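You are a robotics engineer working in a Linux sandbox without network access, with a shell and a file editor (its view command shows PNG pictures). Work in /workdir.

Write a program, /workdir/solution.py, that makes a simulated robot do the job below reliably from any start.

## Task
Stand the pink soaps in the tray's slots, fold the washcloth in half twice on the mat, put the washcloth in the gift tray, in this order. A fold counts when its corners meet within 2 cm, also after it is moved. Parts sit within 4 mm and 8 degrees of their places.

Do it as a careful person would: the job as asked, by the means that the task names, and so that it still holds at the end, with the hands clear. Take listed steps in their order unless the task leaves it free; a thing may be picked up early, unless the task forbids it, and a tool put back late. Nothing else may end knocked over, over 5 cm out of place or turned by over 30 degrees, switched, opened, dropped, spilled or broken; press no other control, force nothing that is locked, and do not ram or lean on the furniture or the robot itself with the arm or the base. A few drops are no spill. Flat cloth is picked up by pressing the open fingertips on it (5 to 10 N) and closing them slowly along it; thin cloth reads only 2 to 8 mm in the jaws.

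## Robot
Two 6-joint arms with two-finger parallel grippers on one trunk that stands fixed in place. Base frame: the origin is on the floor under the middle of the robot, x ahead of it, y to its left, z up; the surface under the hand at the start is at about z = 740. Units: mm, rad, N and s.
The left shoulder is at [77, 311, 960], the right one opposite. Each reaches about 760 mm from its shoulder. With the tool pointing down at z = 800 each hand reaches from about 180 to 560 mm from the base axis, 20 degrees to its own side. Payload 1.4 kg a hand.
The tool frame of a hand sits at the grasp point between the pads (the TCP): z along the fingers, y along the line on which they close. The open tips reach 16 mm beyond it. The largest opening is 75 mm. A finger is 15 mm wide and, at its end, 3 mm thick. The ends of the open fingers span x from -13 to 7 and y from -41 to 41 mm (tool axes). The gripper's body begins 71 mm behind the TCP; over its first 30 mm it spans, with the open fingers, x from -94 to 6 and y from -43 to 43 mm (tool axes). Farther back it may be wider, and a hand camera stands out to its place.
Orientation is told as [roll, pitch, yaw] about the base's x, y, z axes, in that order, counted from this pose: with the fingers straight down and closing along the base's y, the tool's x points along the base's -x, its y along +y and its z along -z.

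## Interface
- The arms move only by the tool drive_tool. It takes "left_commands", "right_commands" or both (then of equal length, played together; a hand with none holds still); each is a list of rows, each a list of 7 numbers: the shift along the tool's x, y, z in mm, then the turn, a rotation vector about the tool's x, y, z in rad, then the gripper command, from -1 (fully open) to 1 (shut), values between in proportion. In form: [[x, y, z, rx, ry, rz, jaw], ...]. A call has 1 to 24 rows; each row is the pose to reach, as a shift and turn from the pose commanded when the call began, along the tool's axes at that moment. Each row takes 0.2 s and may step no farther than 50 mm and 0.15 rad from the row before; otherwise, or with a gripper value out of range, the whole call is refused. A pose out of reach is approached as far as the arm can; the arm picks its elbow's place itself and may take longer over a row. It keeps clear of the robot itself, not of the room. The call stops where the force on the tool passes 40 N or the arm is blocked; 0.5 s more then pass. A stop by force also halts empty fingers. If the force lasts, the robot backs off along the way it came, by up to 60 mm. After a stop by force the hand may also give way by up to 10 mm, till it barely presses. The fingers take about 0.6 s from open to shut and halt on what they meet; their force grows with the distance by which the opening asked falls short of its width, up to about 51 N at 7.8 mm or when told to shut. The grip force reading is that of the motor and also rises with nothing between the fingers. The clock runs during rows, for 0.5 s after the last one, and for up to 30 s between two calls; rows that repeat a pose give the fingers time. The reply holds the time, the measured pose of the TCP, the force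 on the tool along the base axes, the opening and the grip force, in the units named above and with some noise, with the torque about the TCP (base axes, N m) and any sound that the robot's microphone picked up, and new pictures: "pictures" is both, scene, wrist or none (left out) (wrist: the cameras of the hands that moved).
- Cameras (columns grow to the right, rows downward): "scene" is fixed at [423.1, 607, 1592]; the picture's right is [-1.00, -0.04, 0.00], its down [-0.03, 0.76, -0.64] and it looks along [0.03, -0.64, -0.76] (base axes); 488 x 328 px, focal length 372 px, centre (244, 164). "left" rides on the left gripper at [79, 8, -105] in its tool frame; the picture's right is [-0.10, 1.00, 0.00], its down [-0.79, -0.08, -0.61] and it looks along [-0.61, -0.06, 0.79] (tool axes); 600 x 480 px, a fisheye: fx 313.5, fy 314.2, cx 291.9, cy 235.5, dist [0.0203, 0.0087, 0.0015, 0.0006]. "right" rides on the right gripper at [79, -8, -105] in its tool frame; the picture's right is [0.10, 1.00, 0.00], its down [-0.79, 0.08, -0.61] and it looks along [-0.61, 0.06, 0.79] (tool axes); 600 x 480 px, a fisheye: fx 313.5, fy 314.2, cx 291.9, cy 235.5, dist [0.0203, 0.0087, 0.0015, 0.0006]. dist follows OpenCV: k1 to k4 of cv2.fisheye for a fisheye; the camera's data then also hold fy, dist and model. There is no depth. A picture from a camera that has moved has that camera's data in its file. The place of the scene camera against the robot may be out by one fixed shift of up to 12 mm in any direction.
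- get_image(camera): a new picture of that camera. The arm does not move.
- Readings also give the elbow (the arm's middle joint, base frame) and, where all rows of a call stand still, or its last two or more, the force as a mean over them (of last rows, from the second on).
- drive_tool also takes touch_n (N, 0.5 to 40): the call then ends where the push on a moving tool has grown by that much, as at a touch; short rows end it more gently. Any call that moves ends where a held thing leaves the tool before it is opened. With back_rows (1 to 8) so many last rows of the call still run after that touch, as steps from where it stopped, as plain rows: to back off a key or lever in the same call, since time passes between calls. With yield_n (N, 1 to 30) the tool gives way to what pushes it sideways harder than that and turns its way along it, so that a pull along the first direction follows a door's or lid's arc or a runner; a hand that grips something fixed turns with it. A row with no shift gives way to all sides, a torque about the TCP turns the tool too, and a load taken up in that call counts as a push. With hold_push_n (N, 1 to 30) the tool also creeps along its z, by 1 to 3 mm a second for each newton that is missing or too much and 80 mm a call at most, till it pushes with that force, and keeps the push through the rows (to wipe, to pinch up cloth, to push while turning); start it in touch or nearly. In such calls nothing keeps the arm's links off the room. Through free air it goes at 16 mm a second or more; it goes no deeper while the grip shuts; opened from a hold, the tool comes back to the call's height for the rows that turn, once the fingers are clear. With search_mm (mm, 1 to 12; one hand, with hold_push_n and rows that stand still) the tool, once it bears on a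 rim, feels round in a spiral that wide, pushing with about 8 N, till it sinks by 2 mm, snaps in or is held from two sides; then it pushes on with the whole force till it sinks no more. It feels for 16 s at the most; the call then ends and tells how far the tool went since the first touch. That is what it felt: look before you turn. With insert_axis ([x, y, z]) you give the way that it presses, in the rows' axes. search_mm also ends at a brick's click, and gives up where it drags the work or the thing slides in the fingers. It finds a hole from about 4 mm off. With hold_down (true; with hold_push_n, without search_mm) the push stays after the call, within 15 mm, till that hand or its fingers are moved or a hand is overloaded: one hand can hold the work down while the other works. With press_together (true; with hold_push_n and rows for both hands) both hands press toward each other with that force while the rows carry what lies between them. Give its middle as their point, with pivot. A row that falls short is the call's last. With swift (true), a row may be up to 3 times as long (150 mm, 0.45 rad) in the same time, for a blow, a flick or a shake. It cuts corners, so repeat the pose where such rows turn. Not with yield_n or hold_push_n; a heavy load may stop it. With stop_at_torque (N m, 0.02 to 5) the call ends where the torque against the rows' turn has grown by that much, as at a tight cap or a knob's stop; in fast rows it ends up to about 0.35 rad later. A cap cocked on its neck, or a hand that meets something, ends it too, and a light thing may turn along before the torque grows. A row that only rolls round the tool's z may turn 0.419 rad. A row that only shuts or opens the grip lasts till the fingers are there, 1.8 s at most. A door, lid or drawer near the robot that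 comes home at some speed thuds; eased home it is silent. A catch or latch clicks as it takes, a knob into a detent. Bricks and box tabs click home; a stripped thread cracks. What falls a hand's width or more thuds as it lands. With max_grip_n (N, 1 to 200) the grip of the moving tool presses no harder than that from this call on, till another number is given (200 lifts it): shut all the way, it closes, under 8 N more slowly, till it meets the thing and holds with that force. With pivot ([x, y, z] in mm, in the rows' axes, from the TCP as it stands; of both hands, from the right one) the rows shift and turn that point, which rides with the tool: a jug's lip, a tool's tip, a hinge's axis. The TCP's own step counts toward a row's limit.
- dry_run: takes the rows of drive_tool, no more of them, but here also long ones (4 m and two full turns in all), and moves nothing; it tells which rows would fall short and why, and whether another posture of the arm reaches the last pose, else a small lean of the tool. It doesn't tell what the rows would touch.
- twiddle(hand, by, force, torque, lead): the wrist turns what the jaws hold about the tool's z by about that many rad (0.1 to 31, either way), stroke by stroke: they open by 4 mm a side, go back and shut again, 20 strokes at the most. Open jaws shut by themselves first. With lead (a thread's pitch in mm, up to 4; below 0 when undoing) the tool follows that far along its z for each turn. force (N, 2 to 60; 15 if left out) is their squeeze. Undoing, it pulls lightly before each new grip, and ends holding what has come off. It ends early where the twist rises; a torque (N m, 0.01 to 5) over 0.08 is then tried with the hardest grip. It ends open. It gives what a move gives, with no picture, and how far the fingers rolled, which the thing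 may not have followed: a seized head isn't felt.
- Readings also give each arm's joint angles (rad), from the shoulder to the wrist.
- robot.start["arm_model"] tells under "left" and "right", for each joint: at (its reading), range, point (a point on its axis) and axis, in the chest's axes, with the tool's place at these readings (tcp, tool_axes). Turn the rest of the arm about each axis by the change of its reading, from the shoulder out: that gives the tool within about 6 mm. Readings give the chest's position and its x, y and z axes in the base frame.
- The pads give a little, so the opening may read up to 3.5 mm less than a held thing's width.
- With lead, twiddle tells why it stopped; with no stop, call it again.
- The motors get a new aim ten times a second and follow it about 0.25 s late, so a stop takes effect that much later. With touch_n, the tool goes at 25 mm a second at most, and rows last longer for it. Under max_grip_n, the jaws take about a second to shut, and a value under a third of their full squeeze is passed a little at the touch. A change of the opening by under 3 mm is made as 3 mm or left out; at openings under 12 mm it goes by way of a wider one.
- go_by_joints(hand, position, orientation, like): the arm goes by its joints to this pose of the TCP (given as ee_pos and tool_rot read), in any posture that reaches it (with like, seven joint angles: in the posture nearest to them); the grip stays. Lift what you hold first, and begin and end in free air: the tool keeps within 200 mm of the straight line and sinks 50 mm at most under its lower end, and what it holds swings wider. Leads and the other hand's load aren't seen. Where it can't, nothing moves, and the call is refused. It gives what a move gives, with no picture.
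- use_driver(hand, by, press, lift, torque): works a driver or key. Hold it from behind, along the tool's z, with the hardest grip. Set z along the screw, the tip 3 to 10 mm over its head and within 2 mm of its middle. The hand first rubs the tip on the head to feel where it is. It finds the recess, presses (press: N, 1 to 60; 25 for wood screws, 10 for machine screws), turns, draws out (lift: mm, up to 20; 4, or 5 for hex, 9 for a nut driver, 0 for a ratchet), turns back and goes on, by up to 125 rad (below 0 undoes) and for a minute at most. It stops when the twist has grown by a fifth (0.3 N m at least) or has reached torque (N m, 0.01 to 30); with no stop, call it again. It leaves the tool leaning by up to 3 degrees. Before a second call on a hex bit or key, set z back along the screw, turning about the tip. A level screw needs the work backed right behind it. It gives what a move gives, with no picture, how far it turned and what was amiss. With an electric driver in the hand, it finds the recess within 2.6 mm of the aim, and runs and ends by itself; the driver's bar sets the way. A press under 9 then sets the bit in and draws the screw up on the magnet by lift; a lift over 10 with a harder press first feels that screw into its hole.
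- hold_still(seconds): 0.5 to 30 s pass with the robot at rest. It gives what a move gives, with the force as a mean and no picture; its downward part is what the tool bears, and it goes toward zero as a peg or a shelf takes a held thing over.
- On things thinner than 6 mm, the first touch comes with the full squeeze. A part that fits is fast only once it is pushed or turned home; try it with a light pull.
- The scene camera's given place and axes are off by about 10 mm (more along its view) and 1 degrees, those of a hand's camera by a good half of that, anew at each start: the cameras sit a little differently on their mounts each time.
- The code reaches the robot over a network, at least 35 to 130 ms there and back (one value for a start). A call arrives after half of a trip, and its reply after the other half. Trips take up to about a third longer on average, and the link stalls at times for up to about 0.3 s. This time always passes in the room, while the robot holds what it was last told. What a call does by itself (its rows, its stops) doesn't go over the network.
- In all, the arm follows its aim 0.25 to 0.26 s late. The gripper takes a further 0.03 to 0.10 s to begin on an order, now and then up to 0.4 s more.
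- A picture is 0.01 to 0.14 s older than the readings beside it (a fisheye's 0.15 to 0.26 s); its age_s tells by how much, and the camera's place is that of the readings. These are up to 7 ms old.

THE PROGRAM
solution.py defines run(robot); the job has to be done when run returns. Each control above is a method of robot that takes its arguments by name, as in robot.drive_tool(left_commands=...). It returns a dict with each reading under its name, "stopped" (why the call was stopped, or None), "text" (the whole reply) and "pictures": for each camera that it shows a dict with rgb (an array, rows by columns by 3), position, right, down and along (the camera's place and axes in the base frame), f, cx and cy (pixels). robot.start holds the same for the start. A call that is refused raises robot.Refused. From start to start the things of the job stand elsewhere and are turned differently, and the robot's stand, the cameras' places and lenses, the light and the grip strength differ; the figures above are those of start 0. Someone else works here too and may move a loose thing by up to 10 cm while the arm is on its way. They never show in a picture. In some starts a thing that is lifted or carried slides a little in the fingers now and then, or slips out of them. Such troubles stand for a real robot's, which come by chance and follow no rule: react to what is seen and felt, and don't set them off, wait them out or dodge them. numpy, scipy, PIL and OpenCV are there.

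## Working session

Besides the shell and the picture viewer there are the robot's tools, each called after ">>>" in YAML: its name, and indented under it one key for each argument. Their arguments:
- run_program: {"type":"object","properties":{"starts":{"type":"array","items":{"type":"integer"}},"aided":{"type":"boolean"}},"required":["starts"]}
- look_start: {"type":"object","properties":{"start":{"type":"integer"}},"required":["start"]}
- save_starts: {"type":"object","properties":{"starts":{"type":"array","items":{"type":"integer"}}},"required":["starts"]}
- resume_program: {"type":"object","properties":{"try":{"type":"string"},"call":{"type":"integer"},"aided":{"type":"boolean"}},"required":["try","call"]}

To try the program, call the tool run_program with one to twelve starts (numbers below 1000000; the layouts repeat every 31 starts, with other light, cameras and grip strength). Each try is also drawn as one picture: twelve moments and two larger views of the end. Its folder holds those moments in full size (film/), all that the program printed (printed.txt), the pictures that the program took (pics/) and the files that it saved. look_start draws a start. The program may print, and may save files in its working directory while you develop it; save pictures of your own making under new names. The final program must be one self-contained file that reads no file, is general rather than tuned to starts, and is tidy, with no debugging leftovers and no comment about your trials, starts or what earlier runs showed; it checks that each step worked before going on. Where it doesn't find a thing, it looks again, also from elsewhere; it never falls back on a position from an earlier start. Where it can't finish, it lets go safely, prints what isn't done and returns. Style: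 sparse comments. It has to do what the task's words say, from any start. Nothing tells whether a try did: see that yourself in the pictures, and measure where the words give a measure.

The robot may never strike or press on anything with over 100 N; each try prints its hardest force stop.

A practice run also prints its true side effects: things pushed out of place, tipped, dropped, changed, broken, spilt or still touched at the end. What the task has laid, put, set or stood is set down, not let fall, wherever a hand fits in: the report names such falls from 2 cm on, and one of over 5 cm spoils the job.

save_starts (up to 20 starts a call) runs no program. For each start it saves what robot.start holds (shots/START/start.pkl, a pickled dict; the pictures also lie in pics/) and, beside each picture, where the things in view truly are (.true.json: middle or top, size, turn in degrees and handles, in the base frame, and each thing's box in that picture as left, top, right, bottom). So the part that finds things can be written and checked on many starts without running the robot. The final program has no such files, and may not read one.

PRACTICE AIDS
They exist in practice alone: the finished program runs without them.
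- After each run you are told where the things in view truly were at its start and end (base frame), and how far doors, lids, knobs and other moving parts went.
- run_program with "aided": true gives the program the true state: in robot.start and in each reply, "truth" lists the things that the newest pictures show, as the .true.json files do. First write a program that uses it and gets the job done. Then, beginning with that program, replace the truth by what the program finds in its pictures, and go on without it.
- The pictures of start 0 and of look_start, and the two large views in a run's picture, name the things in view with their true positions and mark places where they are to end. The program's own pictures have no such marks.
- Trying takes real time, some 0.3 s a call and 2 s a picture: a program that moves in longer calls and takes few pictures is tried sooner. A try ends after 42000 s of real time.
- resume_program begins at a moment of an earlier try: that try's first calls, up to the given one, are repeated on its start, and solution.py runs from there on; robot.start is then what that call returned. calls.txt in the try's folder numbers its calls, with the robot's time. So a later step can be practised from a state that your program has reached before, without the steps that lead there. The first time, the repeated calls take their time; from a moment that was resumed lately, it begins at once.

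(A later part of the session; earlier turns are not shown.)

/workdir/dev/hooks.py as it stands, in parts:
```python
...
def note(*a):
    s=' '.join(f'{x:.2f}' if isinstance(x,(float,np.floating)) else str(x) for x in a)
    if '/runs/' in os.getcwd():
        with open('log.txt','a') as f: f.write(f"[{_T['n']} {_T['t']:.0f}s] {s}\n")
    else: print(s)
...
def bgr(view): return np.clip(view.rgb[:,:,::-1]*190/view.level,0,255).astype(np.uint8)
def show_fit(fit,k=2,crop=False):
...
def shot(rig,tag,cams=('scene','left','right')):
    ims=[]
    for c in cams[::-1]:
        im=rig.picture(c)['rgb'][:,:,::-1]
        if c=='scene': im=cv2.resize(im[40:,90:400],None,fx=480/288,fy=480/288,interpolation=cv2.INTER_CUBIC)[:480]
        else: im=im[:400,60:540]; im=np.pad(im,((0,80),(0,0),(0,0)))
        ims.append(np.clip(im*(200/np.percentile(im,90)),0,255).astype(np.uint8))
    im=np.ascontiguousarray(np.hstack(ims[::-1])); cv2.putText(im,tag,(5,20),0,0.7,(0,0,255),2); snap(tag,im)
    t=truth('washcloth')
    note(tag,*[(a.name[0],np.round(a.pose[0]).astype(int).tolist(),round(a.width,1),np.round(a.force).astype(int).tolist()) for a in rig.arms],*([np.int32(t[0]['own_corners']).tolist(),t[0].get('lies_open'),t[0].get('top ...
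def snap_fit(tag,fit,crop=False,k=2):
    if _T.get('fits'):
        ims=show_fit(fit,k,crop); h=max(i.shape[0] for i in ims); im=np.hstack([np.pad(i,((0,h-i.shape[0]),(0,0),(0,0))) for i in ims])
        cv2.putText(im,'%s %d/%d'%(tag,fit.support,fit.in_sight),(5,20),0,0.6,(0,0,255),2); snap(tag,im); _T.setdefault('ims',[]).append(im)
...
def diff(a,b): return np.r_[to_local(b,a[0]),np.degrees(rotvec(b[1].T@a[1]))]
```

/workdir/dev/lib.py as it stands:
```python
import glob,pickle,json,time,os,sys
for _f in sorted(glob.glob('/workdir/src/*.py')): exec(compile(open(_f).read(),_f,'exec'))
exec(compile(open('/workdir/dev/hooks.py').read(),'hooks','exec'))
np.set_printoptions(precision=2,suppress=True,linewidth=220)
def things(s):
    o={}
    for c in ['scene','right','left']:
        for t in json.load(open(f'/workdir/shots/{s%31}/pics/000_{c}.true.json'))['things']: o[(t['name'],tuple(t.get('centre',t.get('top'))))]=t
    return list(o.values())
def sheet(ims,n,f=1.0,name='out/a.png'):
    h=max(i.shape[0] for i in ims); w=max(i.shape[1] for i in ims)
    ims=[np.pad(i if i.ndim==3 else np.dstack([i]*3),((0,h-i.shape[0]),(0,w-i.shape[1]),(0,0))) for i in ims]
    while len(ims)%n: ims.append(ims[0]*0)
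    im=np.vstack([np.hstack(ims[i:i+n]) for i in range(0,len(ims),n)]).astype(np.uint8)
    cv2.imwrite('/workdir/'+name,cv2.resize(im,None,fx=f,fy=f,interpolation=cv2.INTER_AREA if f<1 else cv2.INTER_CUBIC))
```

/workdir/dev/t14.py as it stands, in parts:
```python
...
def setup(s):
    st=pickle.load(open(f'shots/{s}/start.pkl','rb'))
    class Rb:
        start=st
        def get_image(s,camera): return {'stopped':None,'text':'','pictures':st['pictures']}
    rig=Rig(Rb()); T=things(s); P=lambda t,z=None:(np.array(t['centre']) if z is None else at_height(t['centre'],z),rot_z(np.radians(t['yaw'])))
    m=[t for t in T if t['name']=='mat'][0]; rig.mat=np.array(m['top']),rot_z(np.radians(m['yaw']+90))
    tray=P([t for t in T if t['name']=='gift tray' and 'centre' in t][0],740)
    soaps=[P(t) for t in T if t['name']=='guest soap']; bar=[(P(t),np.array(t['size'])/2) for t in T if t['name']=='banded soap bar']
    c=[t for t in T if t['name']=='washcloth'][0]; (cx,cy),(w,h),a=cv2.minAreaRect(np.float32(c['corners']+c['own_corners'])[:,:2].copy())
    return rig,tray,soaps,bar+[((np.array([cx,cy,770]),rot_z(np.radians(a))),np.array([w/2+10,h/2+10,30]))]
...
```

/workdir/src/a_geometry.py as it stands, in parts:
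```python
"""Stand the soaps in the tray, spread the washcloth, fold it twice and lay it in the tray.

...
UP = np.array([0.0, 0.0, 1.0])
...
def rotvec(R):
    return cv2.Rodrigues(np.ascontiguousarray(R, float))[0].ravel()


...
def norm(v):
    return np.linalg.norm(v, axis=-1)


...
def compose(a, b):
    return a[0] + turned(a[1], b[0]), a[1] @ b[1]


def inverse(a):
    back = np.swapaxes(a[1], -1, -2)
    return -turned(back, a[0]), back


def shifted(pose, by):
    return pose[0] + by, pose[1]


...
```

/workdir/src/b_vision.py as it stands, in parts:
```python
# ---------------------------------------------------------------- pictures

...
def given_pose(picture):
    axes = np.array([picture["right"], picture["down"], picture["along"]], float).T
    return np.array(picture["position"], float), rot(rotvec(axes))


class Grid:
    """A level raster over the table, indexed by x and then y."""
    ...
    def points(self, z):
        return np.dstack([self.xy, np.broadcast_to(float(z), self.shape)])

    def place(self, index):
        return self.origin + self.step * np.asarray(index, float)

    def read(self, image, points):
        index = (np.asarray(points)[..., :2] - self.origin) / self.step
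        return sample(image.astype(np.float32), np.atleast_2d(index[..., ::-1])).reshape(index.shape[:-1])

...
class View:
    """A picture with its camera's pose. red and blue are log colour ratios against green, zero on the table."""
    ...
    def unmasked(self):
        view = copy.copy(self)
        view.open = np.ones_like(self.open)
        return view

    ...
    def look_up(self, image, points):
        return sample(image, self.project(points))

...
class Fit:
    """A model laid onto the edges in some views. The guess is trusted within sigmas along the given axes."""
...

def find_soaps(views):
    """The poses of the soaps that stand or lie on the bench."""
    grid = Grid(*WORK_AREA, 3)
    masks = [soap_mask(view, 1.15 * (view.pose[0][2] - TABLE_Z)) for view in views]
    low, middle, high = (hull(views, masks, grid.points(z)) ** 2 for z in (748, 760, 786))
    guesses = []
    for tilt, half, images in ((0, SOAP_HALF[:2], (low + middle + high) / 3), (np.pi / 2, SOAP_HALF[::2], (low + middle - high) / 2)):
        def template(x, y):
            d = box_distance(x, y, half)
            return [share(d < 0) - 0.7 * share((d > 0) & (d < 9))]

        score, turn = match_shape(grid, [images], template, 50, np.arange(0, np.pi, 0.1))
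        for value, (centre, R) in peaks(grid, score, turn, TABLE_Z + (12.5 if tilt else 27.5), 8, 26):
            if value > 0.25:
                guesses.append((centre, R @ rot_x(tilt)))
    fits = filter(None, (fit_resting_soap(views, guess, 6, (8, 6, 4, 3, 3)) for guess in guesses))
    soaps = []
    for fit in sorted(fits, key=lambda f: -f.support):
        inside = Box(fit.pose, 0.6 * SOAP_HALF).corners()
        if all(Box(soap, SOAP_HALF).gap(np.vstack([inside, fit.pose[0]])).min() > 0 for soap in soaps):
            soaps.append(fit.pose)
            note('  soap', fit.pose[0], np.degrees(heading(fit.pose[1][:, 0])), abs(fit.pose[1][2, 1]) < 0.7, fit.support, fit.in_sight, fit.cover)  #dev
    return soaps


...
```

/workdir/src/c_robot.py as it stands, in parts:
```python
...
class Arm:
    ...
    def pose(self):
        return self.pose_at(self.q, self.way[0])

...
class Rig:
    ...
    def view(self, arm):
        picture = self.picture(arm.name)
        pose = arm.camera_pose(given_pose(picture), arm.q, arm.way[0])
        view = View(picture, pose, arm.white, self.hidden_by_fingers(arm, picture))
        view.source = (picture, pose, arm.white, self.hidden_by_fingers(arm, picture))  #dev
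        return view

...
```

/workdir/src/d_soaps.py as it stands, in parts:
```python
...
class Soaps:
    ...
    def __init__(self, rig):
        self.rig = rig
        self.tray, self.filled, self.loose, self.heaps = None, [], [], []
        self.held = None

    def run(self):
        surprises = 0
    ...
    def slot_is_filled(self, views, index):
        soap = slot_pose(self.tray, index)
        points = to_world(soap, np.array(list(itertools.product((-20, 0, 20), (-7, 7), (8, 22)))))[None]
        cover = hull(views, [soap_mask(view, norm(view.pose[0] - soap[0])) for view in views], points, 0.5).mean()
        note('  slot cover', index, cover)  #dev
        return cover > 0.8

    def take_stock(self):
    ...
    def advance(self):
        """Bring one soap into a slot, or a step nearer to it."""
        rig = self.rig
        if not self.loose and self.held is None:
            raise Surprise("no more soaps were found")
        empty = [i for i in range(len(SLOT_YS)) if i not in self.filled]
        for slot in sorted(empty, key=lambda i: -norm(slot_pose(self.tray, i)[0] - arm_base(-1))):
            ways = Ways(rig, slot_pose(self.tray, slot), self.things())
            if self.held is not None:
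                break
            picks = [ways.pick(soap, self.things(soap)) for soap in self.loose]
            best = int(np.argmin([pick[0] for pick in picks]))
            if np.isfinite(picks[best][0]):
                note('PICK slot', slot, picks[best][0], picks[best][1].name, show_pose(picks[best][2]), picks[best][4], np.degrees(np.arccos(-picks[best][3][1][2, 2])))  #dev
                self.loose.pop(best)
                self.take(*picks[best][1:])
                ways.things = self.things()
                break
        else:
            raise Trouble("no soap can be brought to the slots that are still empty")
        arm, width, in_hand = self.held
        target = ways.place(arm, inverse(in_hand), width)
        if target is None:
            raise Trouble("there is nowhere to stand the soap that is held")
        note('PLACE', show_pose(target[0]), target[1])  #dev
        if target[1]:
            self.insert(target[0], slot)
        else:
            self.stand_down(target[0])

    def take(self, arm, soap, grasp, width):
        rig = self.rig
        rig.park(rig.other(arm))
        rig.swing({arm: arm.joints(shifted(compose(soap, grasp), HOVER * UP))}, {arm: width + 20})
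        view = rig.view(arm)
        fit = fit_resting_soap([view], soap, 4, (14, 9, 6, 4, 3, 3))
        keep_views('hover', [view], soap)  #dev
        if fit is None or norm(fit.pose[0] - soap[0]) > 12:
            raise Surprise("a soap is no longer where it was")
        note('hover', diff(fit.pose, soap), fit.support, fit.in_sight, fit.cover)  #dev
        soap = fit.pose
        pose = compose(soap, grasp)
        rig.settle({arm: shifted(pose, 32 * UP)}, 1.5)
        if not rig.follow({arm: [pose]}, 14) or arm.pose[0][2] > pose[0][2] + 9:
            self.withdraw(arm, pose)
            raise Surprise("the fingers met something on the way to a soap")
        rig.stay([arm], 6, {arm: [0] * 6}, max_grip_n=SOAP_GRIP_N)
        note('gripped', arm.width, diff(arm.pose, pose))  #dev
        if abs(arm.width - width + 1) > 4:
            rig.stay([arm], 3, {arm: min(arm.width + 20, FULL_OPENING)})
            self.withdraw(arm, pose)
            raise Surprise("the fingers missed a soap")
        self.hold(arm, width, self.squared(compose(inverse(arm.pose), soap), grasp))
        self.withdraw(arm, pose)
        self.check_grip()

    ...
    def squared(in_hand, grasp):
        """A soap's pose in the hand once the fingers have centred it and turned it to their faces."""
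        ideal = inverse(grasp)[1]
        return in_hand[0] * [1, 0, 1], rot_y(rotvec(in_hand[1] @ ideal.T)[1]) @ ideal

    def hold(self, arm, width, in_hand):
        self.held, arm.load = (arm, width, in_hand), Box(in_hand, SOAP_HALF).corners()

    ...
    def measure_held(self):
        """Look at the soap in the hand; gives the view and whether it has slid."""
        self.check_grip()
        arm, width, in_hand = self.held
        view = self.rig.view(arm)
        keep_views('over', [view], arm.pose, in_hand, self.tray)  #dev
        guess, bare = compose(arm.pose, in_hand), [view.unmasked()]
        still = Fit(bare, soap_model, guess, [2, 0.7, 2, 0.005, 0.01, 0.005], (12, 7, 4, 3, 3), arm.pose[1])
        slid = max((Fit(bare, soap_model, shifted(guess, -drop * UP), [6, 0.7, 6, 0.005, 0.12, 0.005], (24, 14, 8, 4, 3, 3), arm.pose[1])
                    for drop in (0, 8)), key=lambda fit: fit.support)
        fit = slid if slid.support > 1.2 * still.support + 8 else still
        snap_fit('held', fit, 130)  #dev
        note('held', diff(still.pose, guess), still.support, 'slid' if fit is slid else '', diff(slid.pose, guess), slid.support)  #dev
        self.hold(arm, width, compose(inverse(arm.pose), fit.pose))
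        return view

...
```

```bash
cd /workdir; python3 - <<'E'
s=open('src/b_vision.py').read()
s=s.replace('''def find_soaps(views):''','''def fit_held_soap(view, guess, tool):
    """The fit of a soap in the fingers: where it was, unless the view speaks clearly for a slide."""
    views = [view.unmasked()]
    still = Fit(views, soap_model, guess, [0.7, 0.5, 0.7, 0.003, 0.004, 0.003], (6, 4, 3, 3), tool[1])
    slides = [Fit(views, soap_model, shifted(guess, tool[1][:, 0] * along - drop * UP), [2, 0.5, 2, 0.003, turn, 0.003], (14, 8, 5, 3, 3), tool[1])
              for along, drop in ((0, 0), (-5, 0), (5, 0), (0, 7), (0, 14)) for turn in (0.004, 0.08)]
    slid = max(slides, key=lambda fit: fit.support - 40 * norm(rotvec(fit.pose[1] @ guess[1].T)))
    note('held', diff(still.pose, guess), still.support, 'SLID' * (slid.support > 1.15 * still.support + 6), diff(slid.pose, guess), slid.support)  #dev
    return slid if slid.support > 1.15 * still.support + 6 else still


def find_soaps(views):''')
open('src/b_vision.py','w').write(s)
s=open('src/d_soaps.py').read()
i=s.index("        guess, bare = compose(arm.pose, in_hand)"); j=s.index("        self.hold(arm, width, compose(inverse(arm.pose), fit.pose))")
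s=s[:i]+"        fit = fit_held_soap(view, compose(arm.pose, in_hand), arm.pose)\n        snap_fit('held', fit, 130)  #dev\n"+s[j:]
s=s.replace('"""Look at the soap in the hand; gives the view and whether it has slid."""','"""Look at the soap in the hand; gives the view."""')
s=s.replace('''        target = ways.place(arm, inverse(in_hand), width)
''','''        target = ways.place(arm, inverse(in_hand), width) or ways.place(arm, self.grasp, width)
''')
s=s.replace('''        self.hold(arm, width, self.squared(''','''        self.grasp = grasp
        self.hold(arm, width, self.squared(''')
s=s.replace("        self.held = None\n\n    def run","        self.held = self.grasp = None\n\n    def run")
s=s.replace("        return cover > 0.8\n","        return cover > 0.65\n")
open('src/d_soaps.py','w').write(s)
E
cat > dev/t24.py <<'E'
exec(open('/workdir/dev/lib.py').read())
ims=[]
for o in sorted(glob.glob('runs/033_start*/k*_over.pkl')):
    d=pickle.load(open(o,'rb')); v=View(*d[0][0]); print(o[9:21],end=' '); f=fit_held_soap(v,compose(d[1],d[2]),d[1]); ims+=show_fit(f,1,100)
sheet(ims,9,1)
E
time python3 dev/t24.py; grep -h "slot cover" runs/033*/log.txt | awk '{print $NF}' | sort -n | tr '\n' ' '
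```

```text
start12/k006 held [ 0.05  0.23 -3.12 -0.04  0.35  0.04] 117 SLID [-0.65 -0.07 -2.97  0.09  1.38 -0.01] 171
start12/k008 held [ 0.06  0.11 -0.81  0.07 -0.04  0.01] 88 SLID [ 0.71  0.12 -5.91  0.07 -3.26 -0.02] 138
start12/k010 held [0.21 0.07 0.22 0.14 0.02 0.01] 89  [ 0.6   0.03 -0.01  0.16  1.86 -0.02] 101
start12/k012 held [-1.6   0.42 -1.96 -0.1   0.04 -0.02] 156  [-1.52  0.39 -2.25 -0.09  0.03 -0.04] 157
start12/k014 held [-0.31  0.07 -0.35  0.07  0.01  0.01] 106  [-0.2   0.08 -0.55  0.06  0.03  0.02] 112
start12/k019 held [-1.27 -0.1  -2.52 -0.06  0.02  0.11] 112  [-1.02 -0.14 -3.72 -0.03 -1.87  0.09] 118
start12/k021 held [-0.48 -0.68 -1.49 -0.07  0.01  0.04] 99  [ 0.88 -0.68 -3.94 -0.   -0.01  0.02] 103
start29/k006 held [ 0.08 -1.65 -1.42 -0.    0.    0.03] 60 SLID [-0.1  -2.76 -4.86  0.1  -0.07  0.05] 150
start29/k008 held [-0.83  0.02 -0.7  -0.07  0.07 -0.  ] 144  [-0.7   0.03 -0.96 -0.08  0.07  0.01] 145
start29/k013 held [ 0.   -0.58  0.58  0.03  0.02 -0.01] 34 SLID [-4.98 -0.56  0.24  0.03  0.4  -0.02] 71
start29/k014 held [ 0.    0.56  0.15 -0.03  0.01 -0.05] 34 SLID [-4.66  0.71 -1.04 -0.03  0.04 -0.07] 78
start29/k016 held [ 0.66 -2.13 -0.09 -0.01 -0.03 -0.  ] 38 SLID [  1.18  -3.24 -10.16   0.11   0.12  -0.01] 161
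start29/k033 held [ 0.   -0.55  0.13  0.03 -0.    0.  ] 37 SLID [-4.85 -0.45 -0.92  0.03 -1.13  0.01] 80
start4/k006_ held [-1.62 -0.74  2.36 -0.14  0.04 -0.17] 129  [-2.45 -0.92  3.03  0.06 -0.05 -0.14] 151
start4/k008_ held [-0.87 -0.8   2.72 -0.29 -0.02 -0.22] 138  [-1.61 -0.94  3.34 -0.13 -0.06 -0.18] 138
start4/k010_ held [-1.15 -1.31  2.85  0.29  0.12 -0.44] 161  [-2.44 -1.19  3.98  0.03 -1.65 -0.3 ] 171
start4/k012_ held [ 0.51 -0.8   0.26  0.06 -0.13  0.04] 119 SLID [ 0.58 -1.24  0.35  1.75 -0.1   0.03] 147
start4/k014_ held [-0.89 -0.76 -0.02 -0.1   0.01 -0.1 ] 80 SLID [-1.97 -0.93 -7.87 -0.01 -0.04 -0.04] 136
start7/k006_ held [-1.36  0.61  1.15  0.01 -0.   -0.03] 115  [-1.86  0.51  1.6   0.06 -2.19 -0.11] 118
start7/k008_ held [-0.31 -1.12 -2.25 -0.01 -0.04  0.05] 181  [-0.32 -1.   -2.38 -0.19 -0.05  0.07] 184
start7/k010_ held [-0.15 -1.8  -3.85  0.12  0.02 -0.01] 168  [-0.15 -2.17 -4.03  2.81  0.06  0.01] 188
start7/k015_ held [-0.81 -1.12  0.26 -0.12  0.16  0.2 ] 104  [-1.65 -1.01  0.4  -0.1   0.66  0.29] 121
start7/k017_ held [-0.27  0.09 -1.8  -0.02 -0.05 -0.04] 87 SLID [-1.99  0.17 -2.88 -0.04  0.51 -0.01] 116
0.00 0.00 0.00 0.00 0.00 0.00 0.00 0.00 0.00 0.00 0.00 0.00 0.00 0.00 0.00 0.00 0.00 0.00 0.00 0.00 0.00 0.00 0.00 0.00 0.00 0.00 0.00 0.00 0.00 0.00 0.00 0.83 0.83 0.92 0.93 0.95 0.95 0.96 0.97 0.97 0.97 0.98 0.98 0.99 0.99 0.99 0.99 1.00 1.00 1.00 1.00 1.00 1.00 1.00 1.00 1.00 1.00 1.00 1.00 1.00 1.00 1.00 1.00 1.00 1.00 1.00 1.00 1.00 1.00 1.00 1.00 1.00 1.00 1.00 1.00 
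real	0m7.402s
user	0m7.447s
sys	0m0.148s
```

View /workdir/out/a.png

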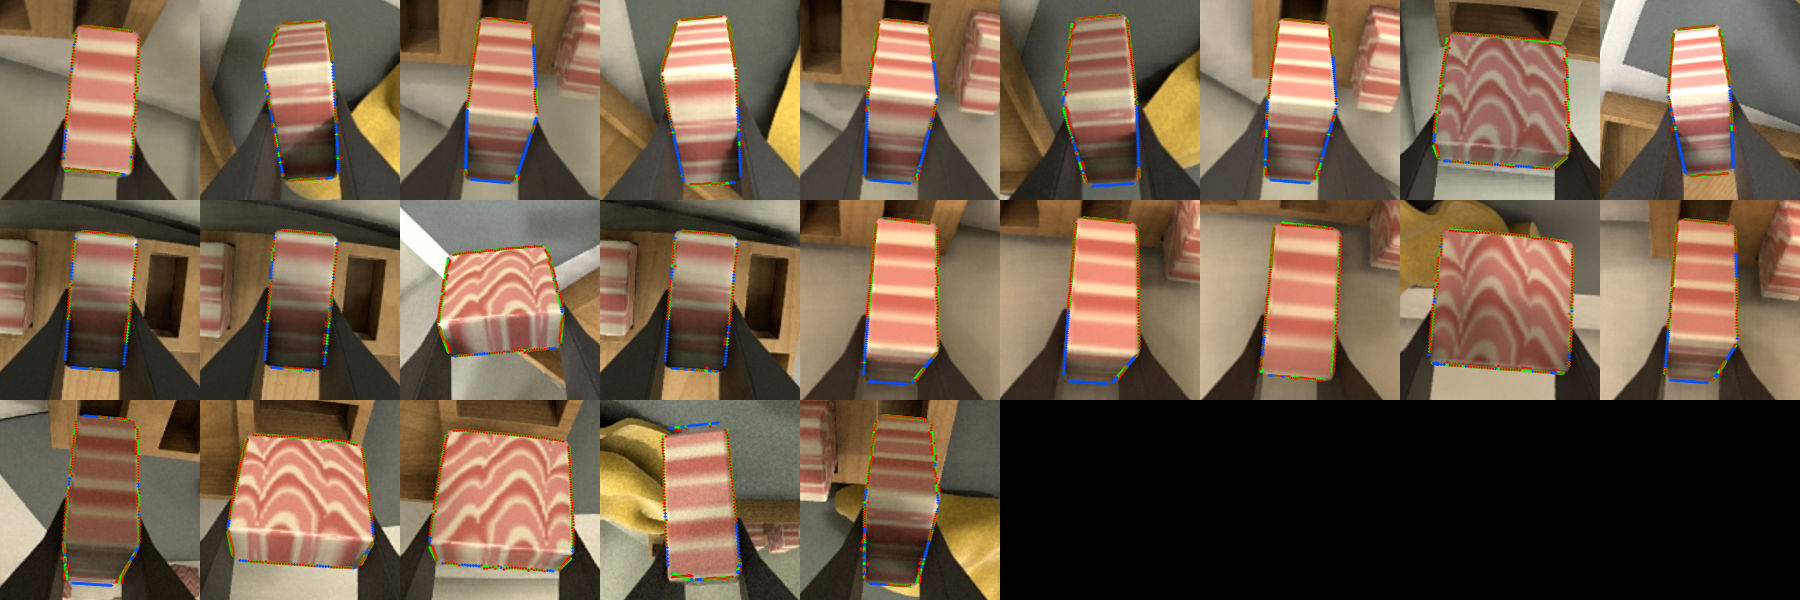

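```bash
cd /workdir
cat > dev/t25.py <<'E'
exec(open('/workdir/dev/lib.py').read())
ims=[]
for s in range(31):
    st=pickle.load(open(f'shots/{s}/start.pkl','rb')); p=st['pictures']['scene']; v=View(p,given_pose(p))
    T=things(s); c=[t for t in T if t['name']=='washcloth'][0]; mat=[t for t in T if t['name']=='mat'][0]; tr=[t for t in T if t['name']=='gift tray' and 'centre' in t][0]
    g=Grid(mat['top'],np.array([230,260]),2.0); im=v.look_up(bgr(v),g.points(748))[::-1,::-1].copy()
    for i,k in enumerate(c['own_corners']):
        q=np.array(g.shape)-1-(np.array(k[:2])-g.origin)/g.step; cv2.putText(im,str(i),(int(q[1])-4,int(q[0])+4),0,0.45,(255,0,0),1)
    cv2.putText(im,str(s),(3,15),0,0.6,(0,0,255),2); ims.append(im)
sheet(ims,7,1)
E
python3 dev/t25.py
```

```text
(no output)
```

View /workdir/out/a.png

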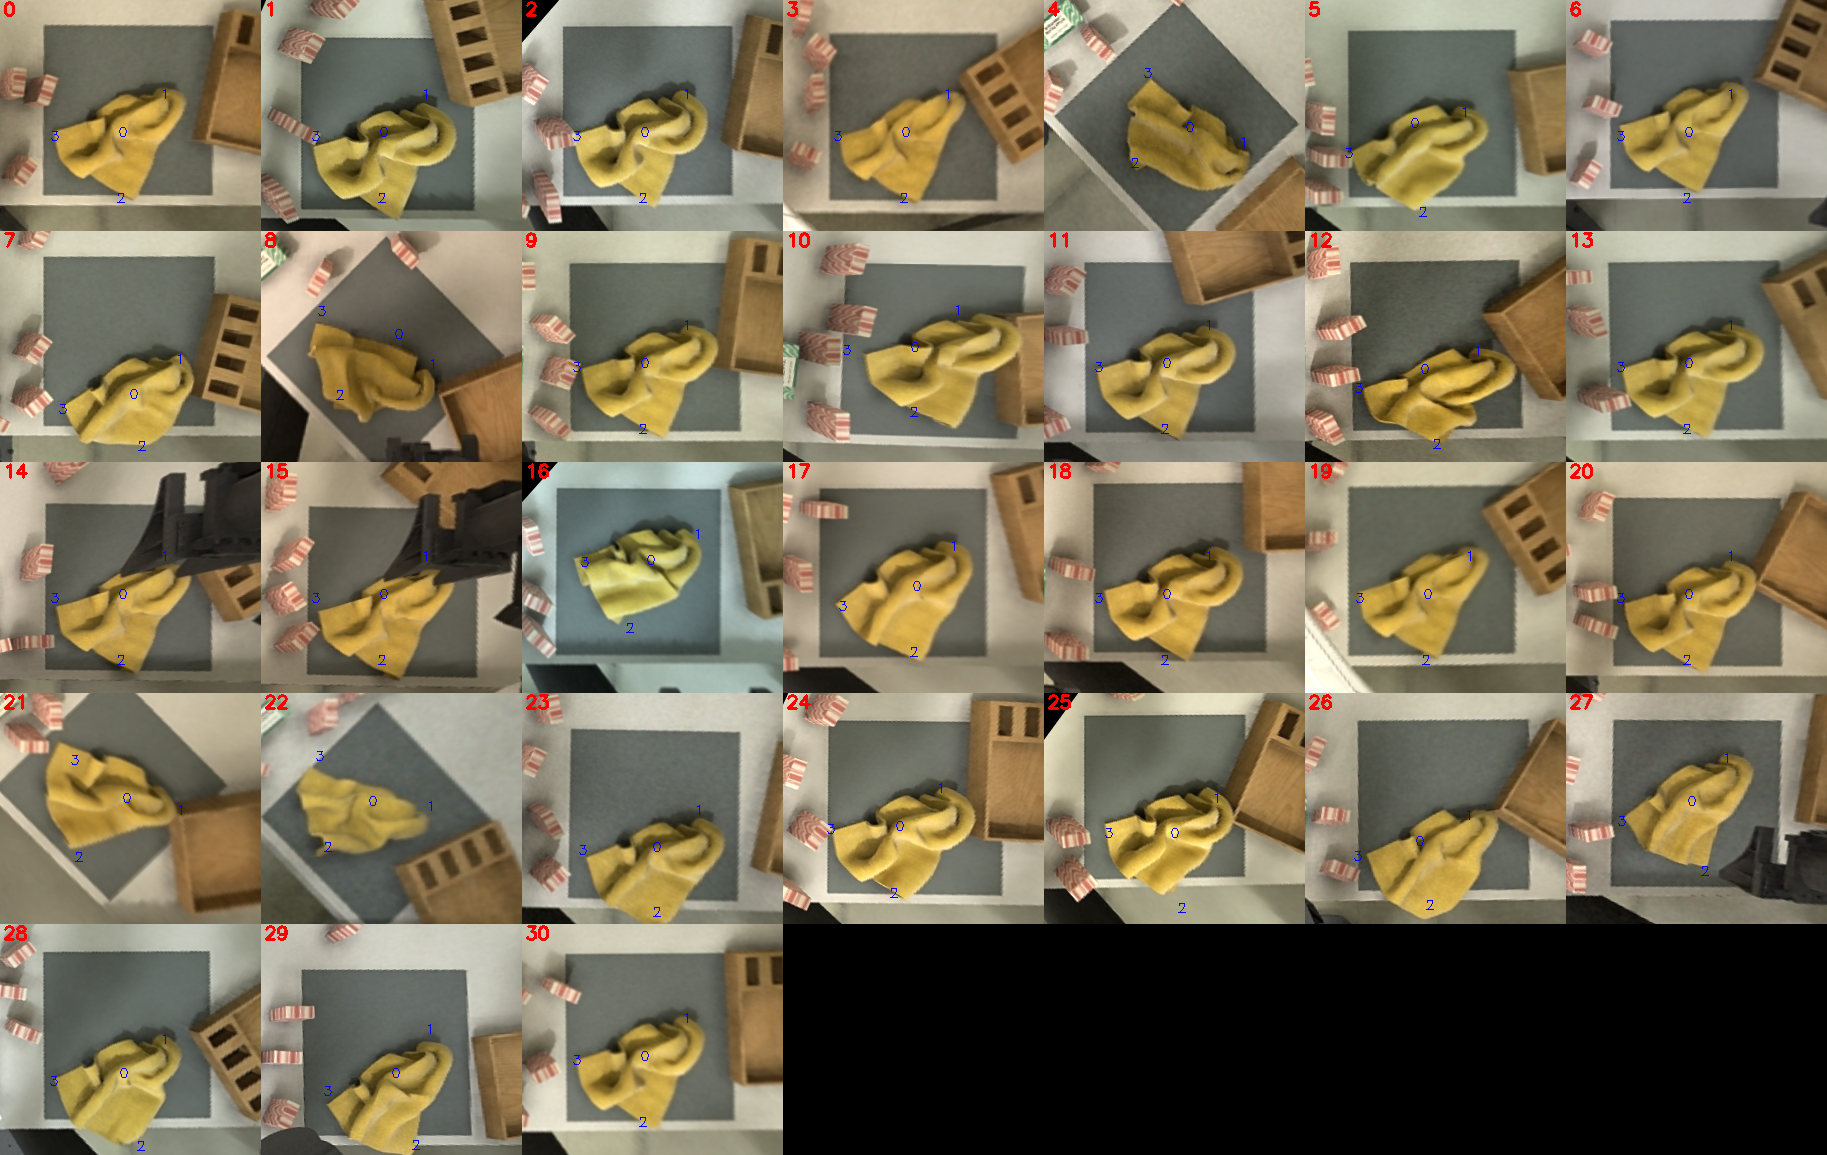

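```bash
cd /workdir; ls exp; cat exp/e3.py; cat runs/009_start0/log.txt | cut -c1-260 | head -30;  cat runs/010_start0/log.txt | cut -c1-260; ls runs/010_start0/*.jpg; python3 dev/mont.py 'runs/010_start0' 'd*.jpg' 2 0.8 2>&1 | tail -1; cat dev/mont.py
```

```text
cl.py
e1.py
e10.py
e11.py
e12.py
e13.py
e14.py
e15.py
e16.py
e17.py
e18.py
e19.py
e2.py
e20.py
e3.py
e4.py
e5.py
e6.py
e7.py
e8.py
e9.py
def run(robot):
    rig,mat=calibrated(robot); L,R=rig.arms
    shot(rig,'start'); t=truth('washcloth')[0]; C=np.array(t['own_corners']); mid=np.array(t['centre'])
    tm=truth('mat')[0]; off=at_height(mat[0]-tm['top'],0); note('off',off); C=C+off; mid=mid+off
    pair=sorted([2,3],key=lambda i:-C[i][1])
    for arm,i in zip((L,R),pair):
        inward=unit(at_height(mid-C[i],0)); p=at_height(C[i]+22*inward,MAT_Z+16)
        az=heading(p-arm_base(arm.side)); yaw=az+wrap(heading(inward)+np.pi/2-az,np.pi)
        Rr=hand_turn(yaw,0.0); note(arm.name,p,np.degrees(yaw),arm.margin((p,Rr)))
        rig.swing({arm:arm.joints((p+[0,0,70],Rr))},850,{arm:50}); 
        rig.follow({arm:[(p+[0,0,12],Rr)]}); rig.settle({arm:(p+[0,0,12],Rr)},2,1); shot(rig,'above')
        r=rig.nudge({arm:np.zeros((6,3))},hold_push_n=6); shot(rig,'pressed')
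        r=rig.set_jaws({arm:0},10,hold_push_n=6); note(r['text']); shot(rig,'closed')
        rig.follow({arm:[(p+[0,0,40],Rr)]}); shot(rig,'lifted')
    def go(x,z,w,lean,y=-20,step=15):
        rig.follow({a:[(np.array([x,y+a.side*w/2,z]),hand_turn(-a.side*0.7,lean))] for a in rig.arms},step)
    go(420,900,200,0.2); shot(rig,'up1')
    go(480,1060,220,0.6); shot(rig,'up2')
    go(500,1060,250,0.6); shot(rig,'up3')
[7 4s] left pose [442.  91. 742.] [  0.06  -2.06   0.     0.65 433.93]
[14 11s] left_pressed ('l', [443, 90, 759], 50.0, [-3, 2, 7]) ('r', [236, -388, 1000], 75.0, [2, 0, 2]) [[454, -25, 745], [529, -109, 745], [321, -20, 745], [446, 112, 746]] 0.40 798.00
[15 15s] grip [(3.8, 50.6)]
[18 15s] left_closed ('l', [444, 77, 759], 3.8, [-1, 0, 7]) ('r', [235, -388, 1000], 75.0, [2, 0, 1]) [[454, -25, 745], [529, -109, 745], [321, -20, 745], [444, 74, 745]] 0.38 798.00
[21 18s] grip [(3.8, 51.0)]
[23 20s] right pose [338. -22. 742.] [ 0.09 86.66  0.    0.79 63.46]
[31 29s] right_pressed ('l', [447, 139, 830], 3.6, [3, -1, 0]) ('r', [338, -22, 759], 49.8, [-2, -2, 7]) [[458, -17, 746], [530, -80, 771], [322, -26, 745], [452, 138, 815]] 0.43 828.00
[32 36s] grip [(7.1, 5.6)]
[35 36s] right_closed ('l', [447, 139, 830], 3.6, [3, -2, -1]) ('r', [340, -21, 759], 7.1, [-1, -1, 7]) [[458, -17, 745], [530, -80, 772], [342, -26, 743], [452, 138, 815]] 0.42 828.00
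[38 40s] grip [(4.0, 51.0)]
[42 44s] x420z880w200 ('l', [418, 75, 898], 3.6, [0, 0, -2]) ('r', [418, -133, 897], 4.0, [-3, 0, -2]) [[458, -17, 745], [526, -88, 754], [419, -130, 880], [423, 72, 883]] 0.25 897.00
[46 46s] x420z1010w200 ('l', [416, 78, 1027], 3.6, [1, -2, -2]) ('r', [417, -137, 1028], 4.0, [-2, 0, -3]) [[482, 72, 796], [436, -169, 785], [419, -131, 1011], [422, 72, 1013]] 0.12 1030.00
[50 47s] x420z1010w220 ('l', [416, 82, 1031], 3.6, [3, -3, 2]) ('r', [416, -142, 1029], 4.0, [4, 3, 2]) [[481, 69, 800], [428, -166, 786], [418, -135, 1013], [421, 75, 1018]] 0.11 1031.00
[6 50s] x570z990w205 ('l', [562, 82, 1010], 3.6, [-9, 2, -5]) ('r', [561, -146, 1009], 3.8, [-12, 0, -5]) [[618, 83, 777], [594, -175, 768], [565, -138, 993], [569, 75, 997]] 0.16 1012.00
[9 52s] x550z930w205 ('l', [544, 85, 944], 3.6, [8, -3, 0]) ('r', [544, -142, 944], 3.8, [8, 3, 1]) [[616, 85, 745], [573, -181, 745], [547, -134, 926], [550, 78, 930]] 0.24 944.00
[12 54s] x470z860w205 ('l', [466, 80, 877], 3.6, [4, -1, 0]) ('r', [469, -142, 878], 3.8, [4, 2, -1]) [[615, 85, 745], [573, -181, 745], [471, -136, 861], [472, 76, 863]] 0.48 877.00
[15 57s] x380z780w205 ('l', [378, 81, 798], 3.6, [3, -1, 0]) ('r', [379, -139, 798], 4.0, [2, 1, 0]) [[613, 87, 745], [573, -181, 745], [381, -136, 781], [384, 78, 783]] 0.77 797.00
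[18 59s] x360z748w205 ('l', [358, 75, 768], 3.6, [1, 1, 2]) ('r', [360, -137, 767], 3.8, [-1, -2, 2]) [[598, 88, 770], [573, -181, 745], [362, -135, 750], [365, 74, 754]] 0.78 773.00
[21 60s] open ('l', [356, 77, 765], 39.7, [0, 1, 1]) ('r', [357, -139, 764], 39.9, [-1, -1, 2]) [[601, 93, 745], [573, -181, 745], [353, -135, 744], [370, 91, 765]] 0.85 774.00
[24 62s] up ('l', [347, 98, 856], 39.7, [2, -3, -1]) ('r', [346, -160, 854], 39.9, [-1, 0, -2]) [[601, 93, 745], [573, -181, 745], [352, -136, 745], [353, 116, 747]] 0.89 769.00
[27 66s] end ('l', [238, 383, 1003], 39.7, [0, -1, -2]) ('r', [238, -386, 997], 39.9, [1, 1, -3]) [[601, 93, 745], [573, -181, 745], [352, -136, 745], [353, 116, 747]] 0.89 769.00
runs/010_start0/d001_x570z990w205.jpg
runs/010_start0/d002_x550z930w205.jpg
runs/010_start0/d003_x470z860w205.jpg
runs/010_start0/d004_x380z780w205.jpg
runs/010_start0/d005_x360z748w205.jpg
runs/010_start0/d006_open.jpg
runs/010_start0/d007_up.jpg
runs/010_start0/d008_end.jpg
ValueError: max() iterable argument is empty
import sys,glob,cv2,numpy as np
# mont.py rundir-glob pattern ncols scale
fs=sorted(glob.glob(f'/workdir/runs/{sys.argv[1]}/{sys.argv[2]}')); n=int(sys.argv[3]); f=float(sys.argv[4])
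if len(sys.argv)>5: fs=eval('fs['+sys.argv[5]+']')
ims=[cv2.imread(x) for x in fs]
h=max(i.shape[0] for i in ims); w=max(i.shape[1] for i in ims)
ims=[np.pad(i,((0,h-i.shape[0]),(0,w-i.shape[1]),(0,0))) for i in ims]
while len(ims)%n: ims.append(ims[0]*0)
im=np.vstack([np.hstack(ims[i:i+n]) for i in range(0,len(ims),n)])
cv2.imwrite('/workdir/out/a.png',cv2.resize(im,None,fx=f,fy=f,interpolation=cv2.INTER_AREA)); print(len(fs),im.shape)
```

```bash
cd /workdir; python3 dev/mont.py '010_start0' 'd*.jpg' 2 0.8
```

```text
8 (1920, 1994, 3)
```

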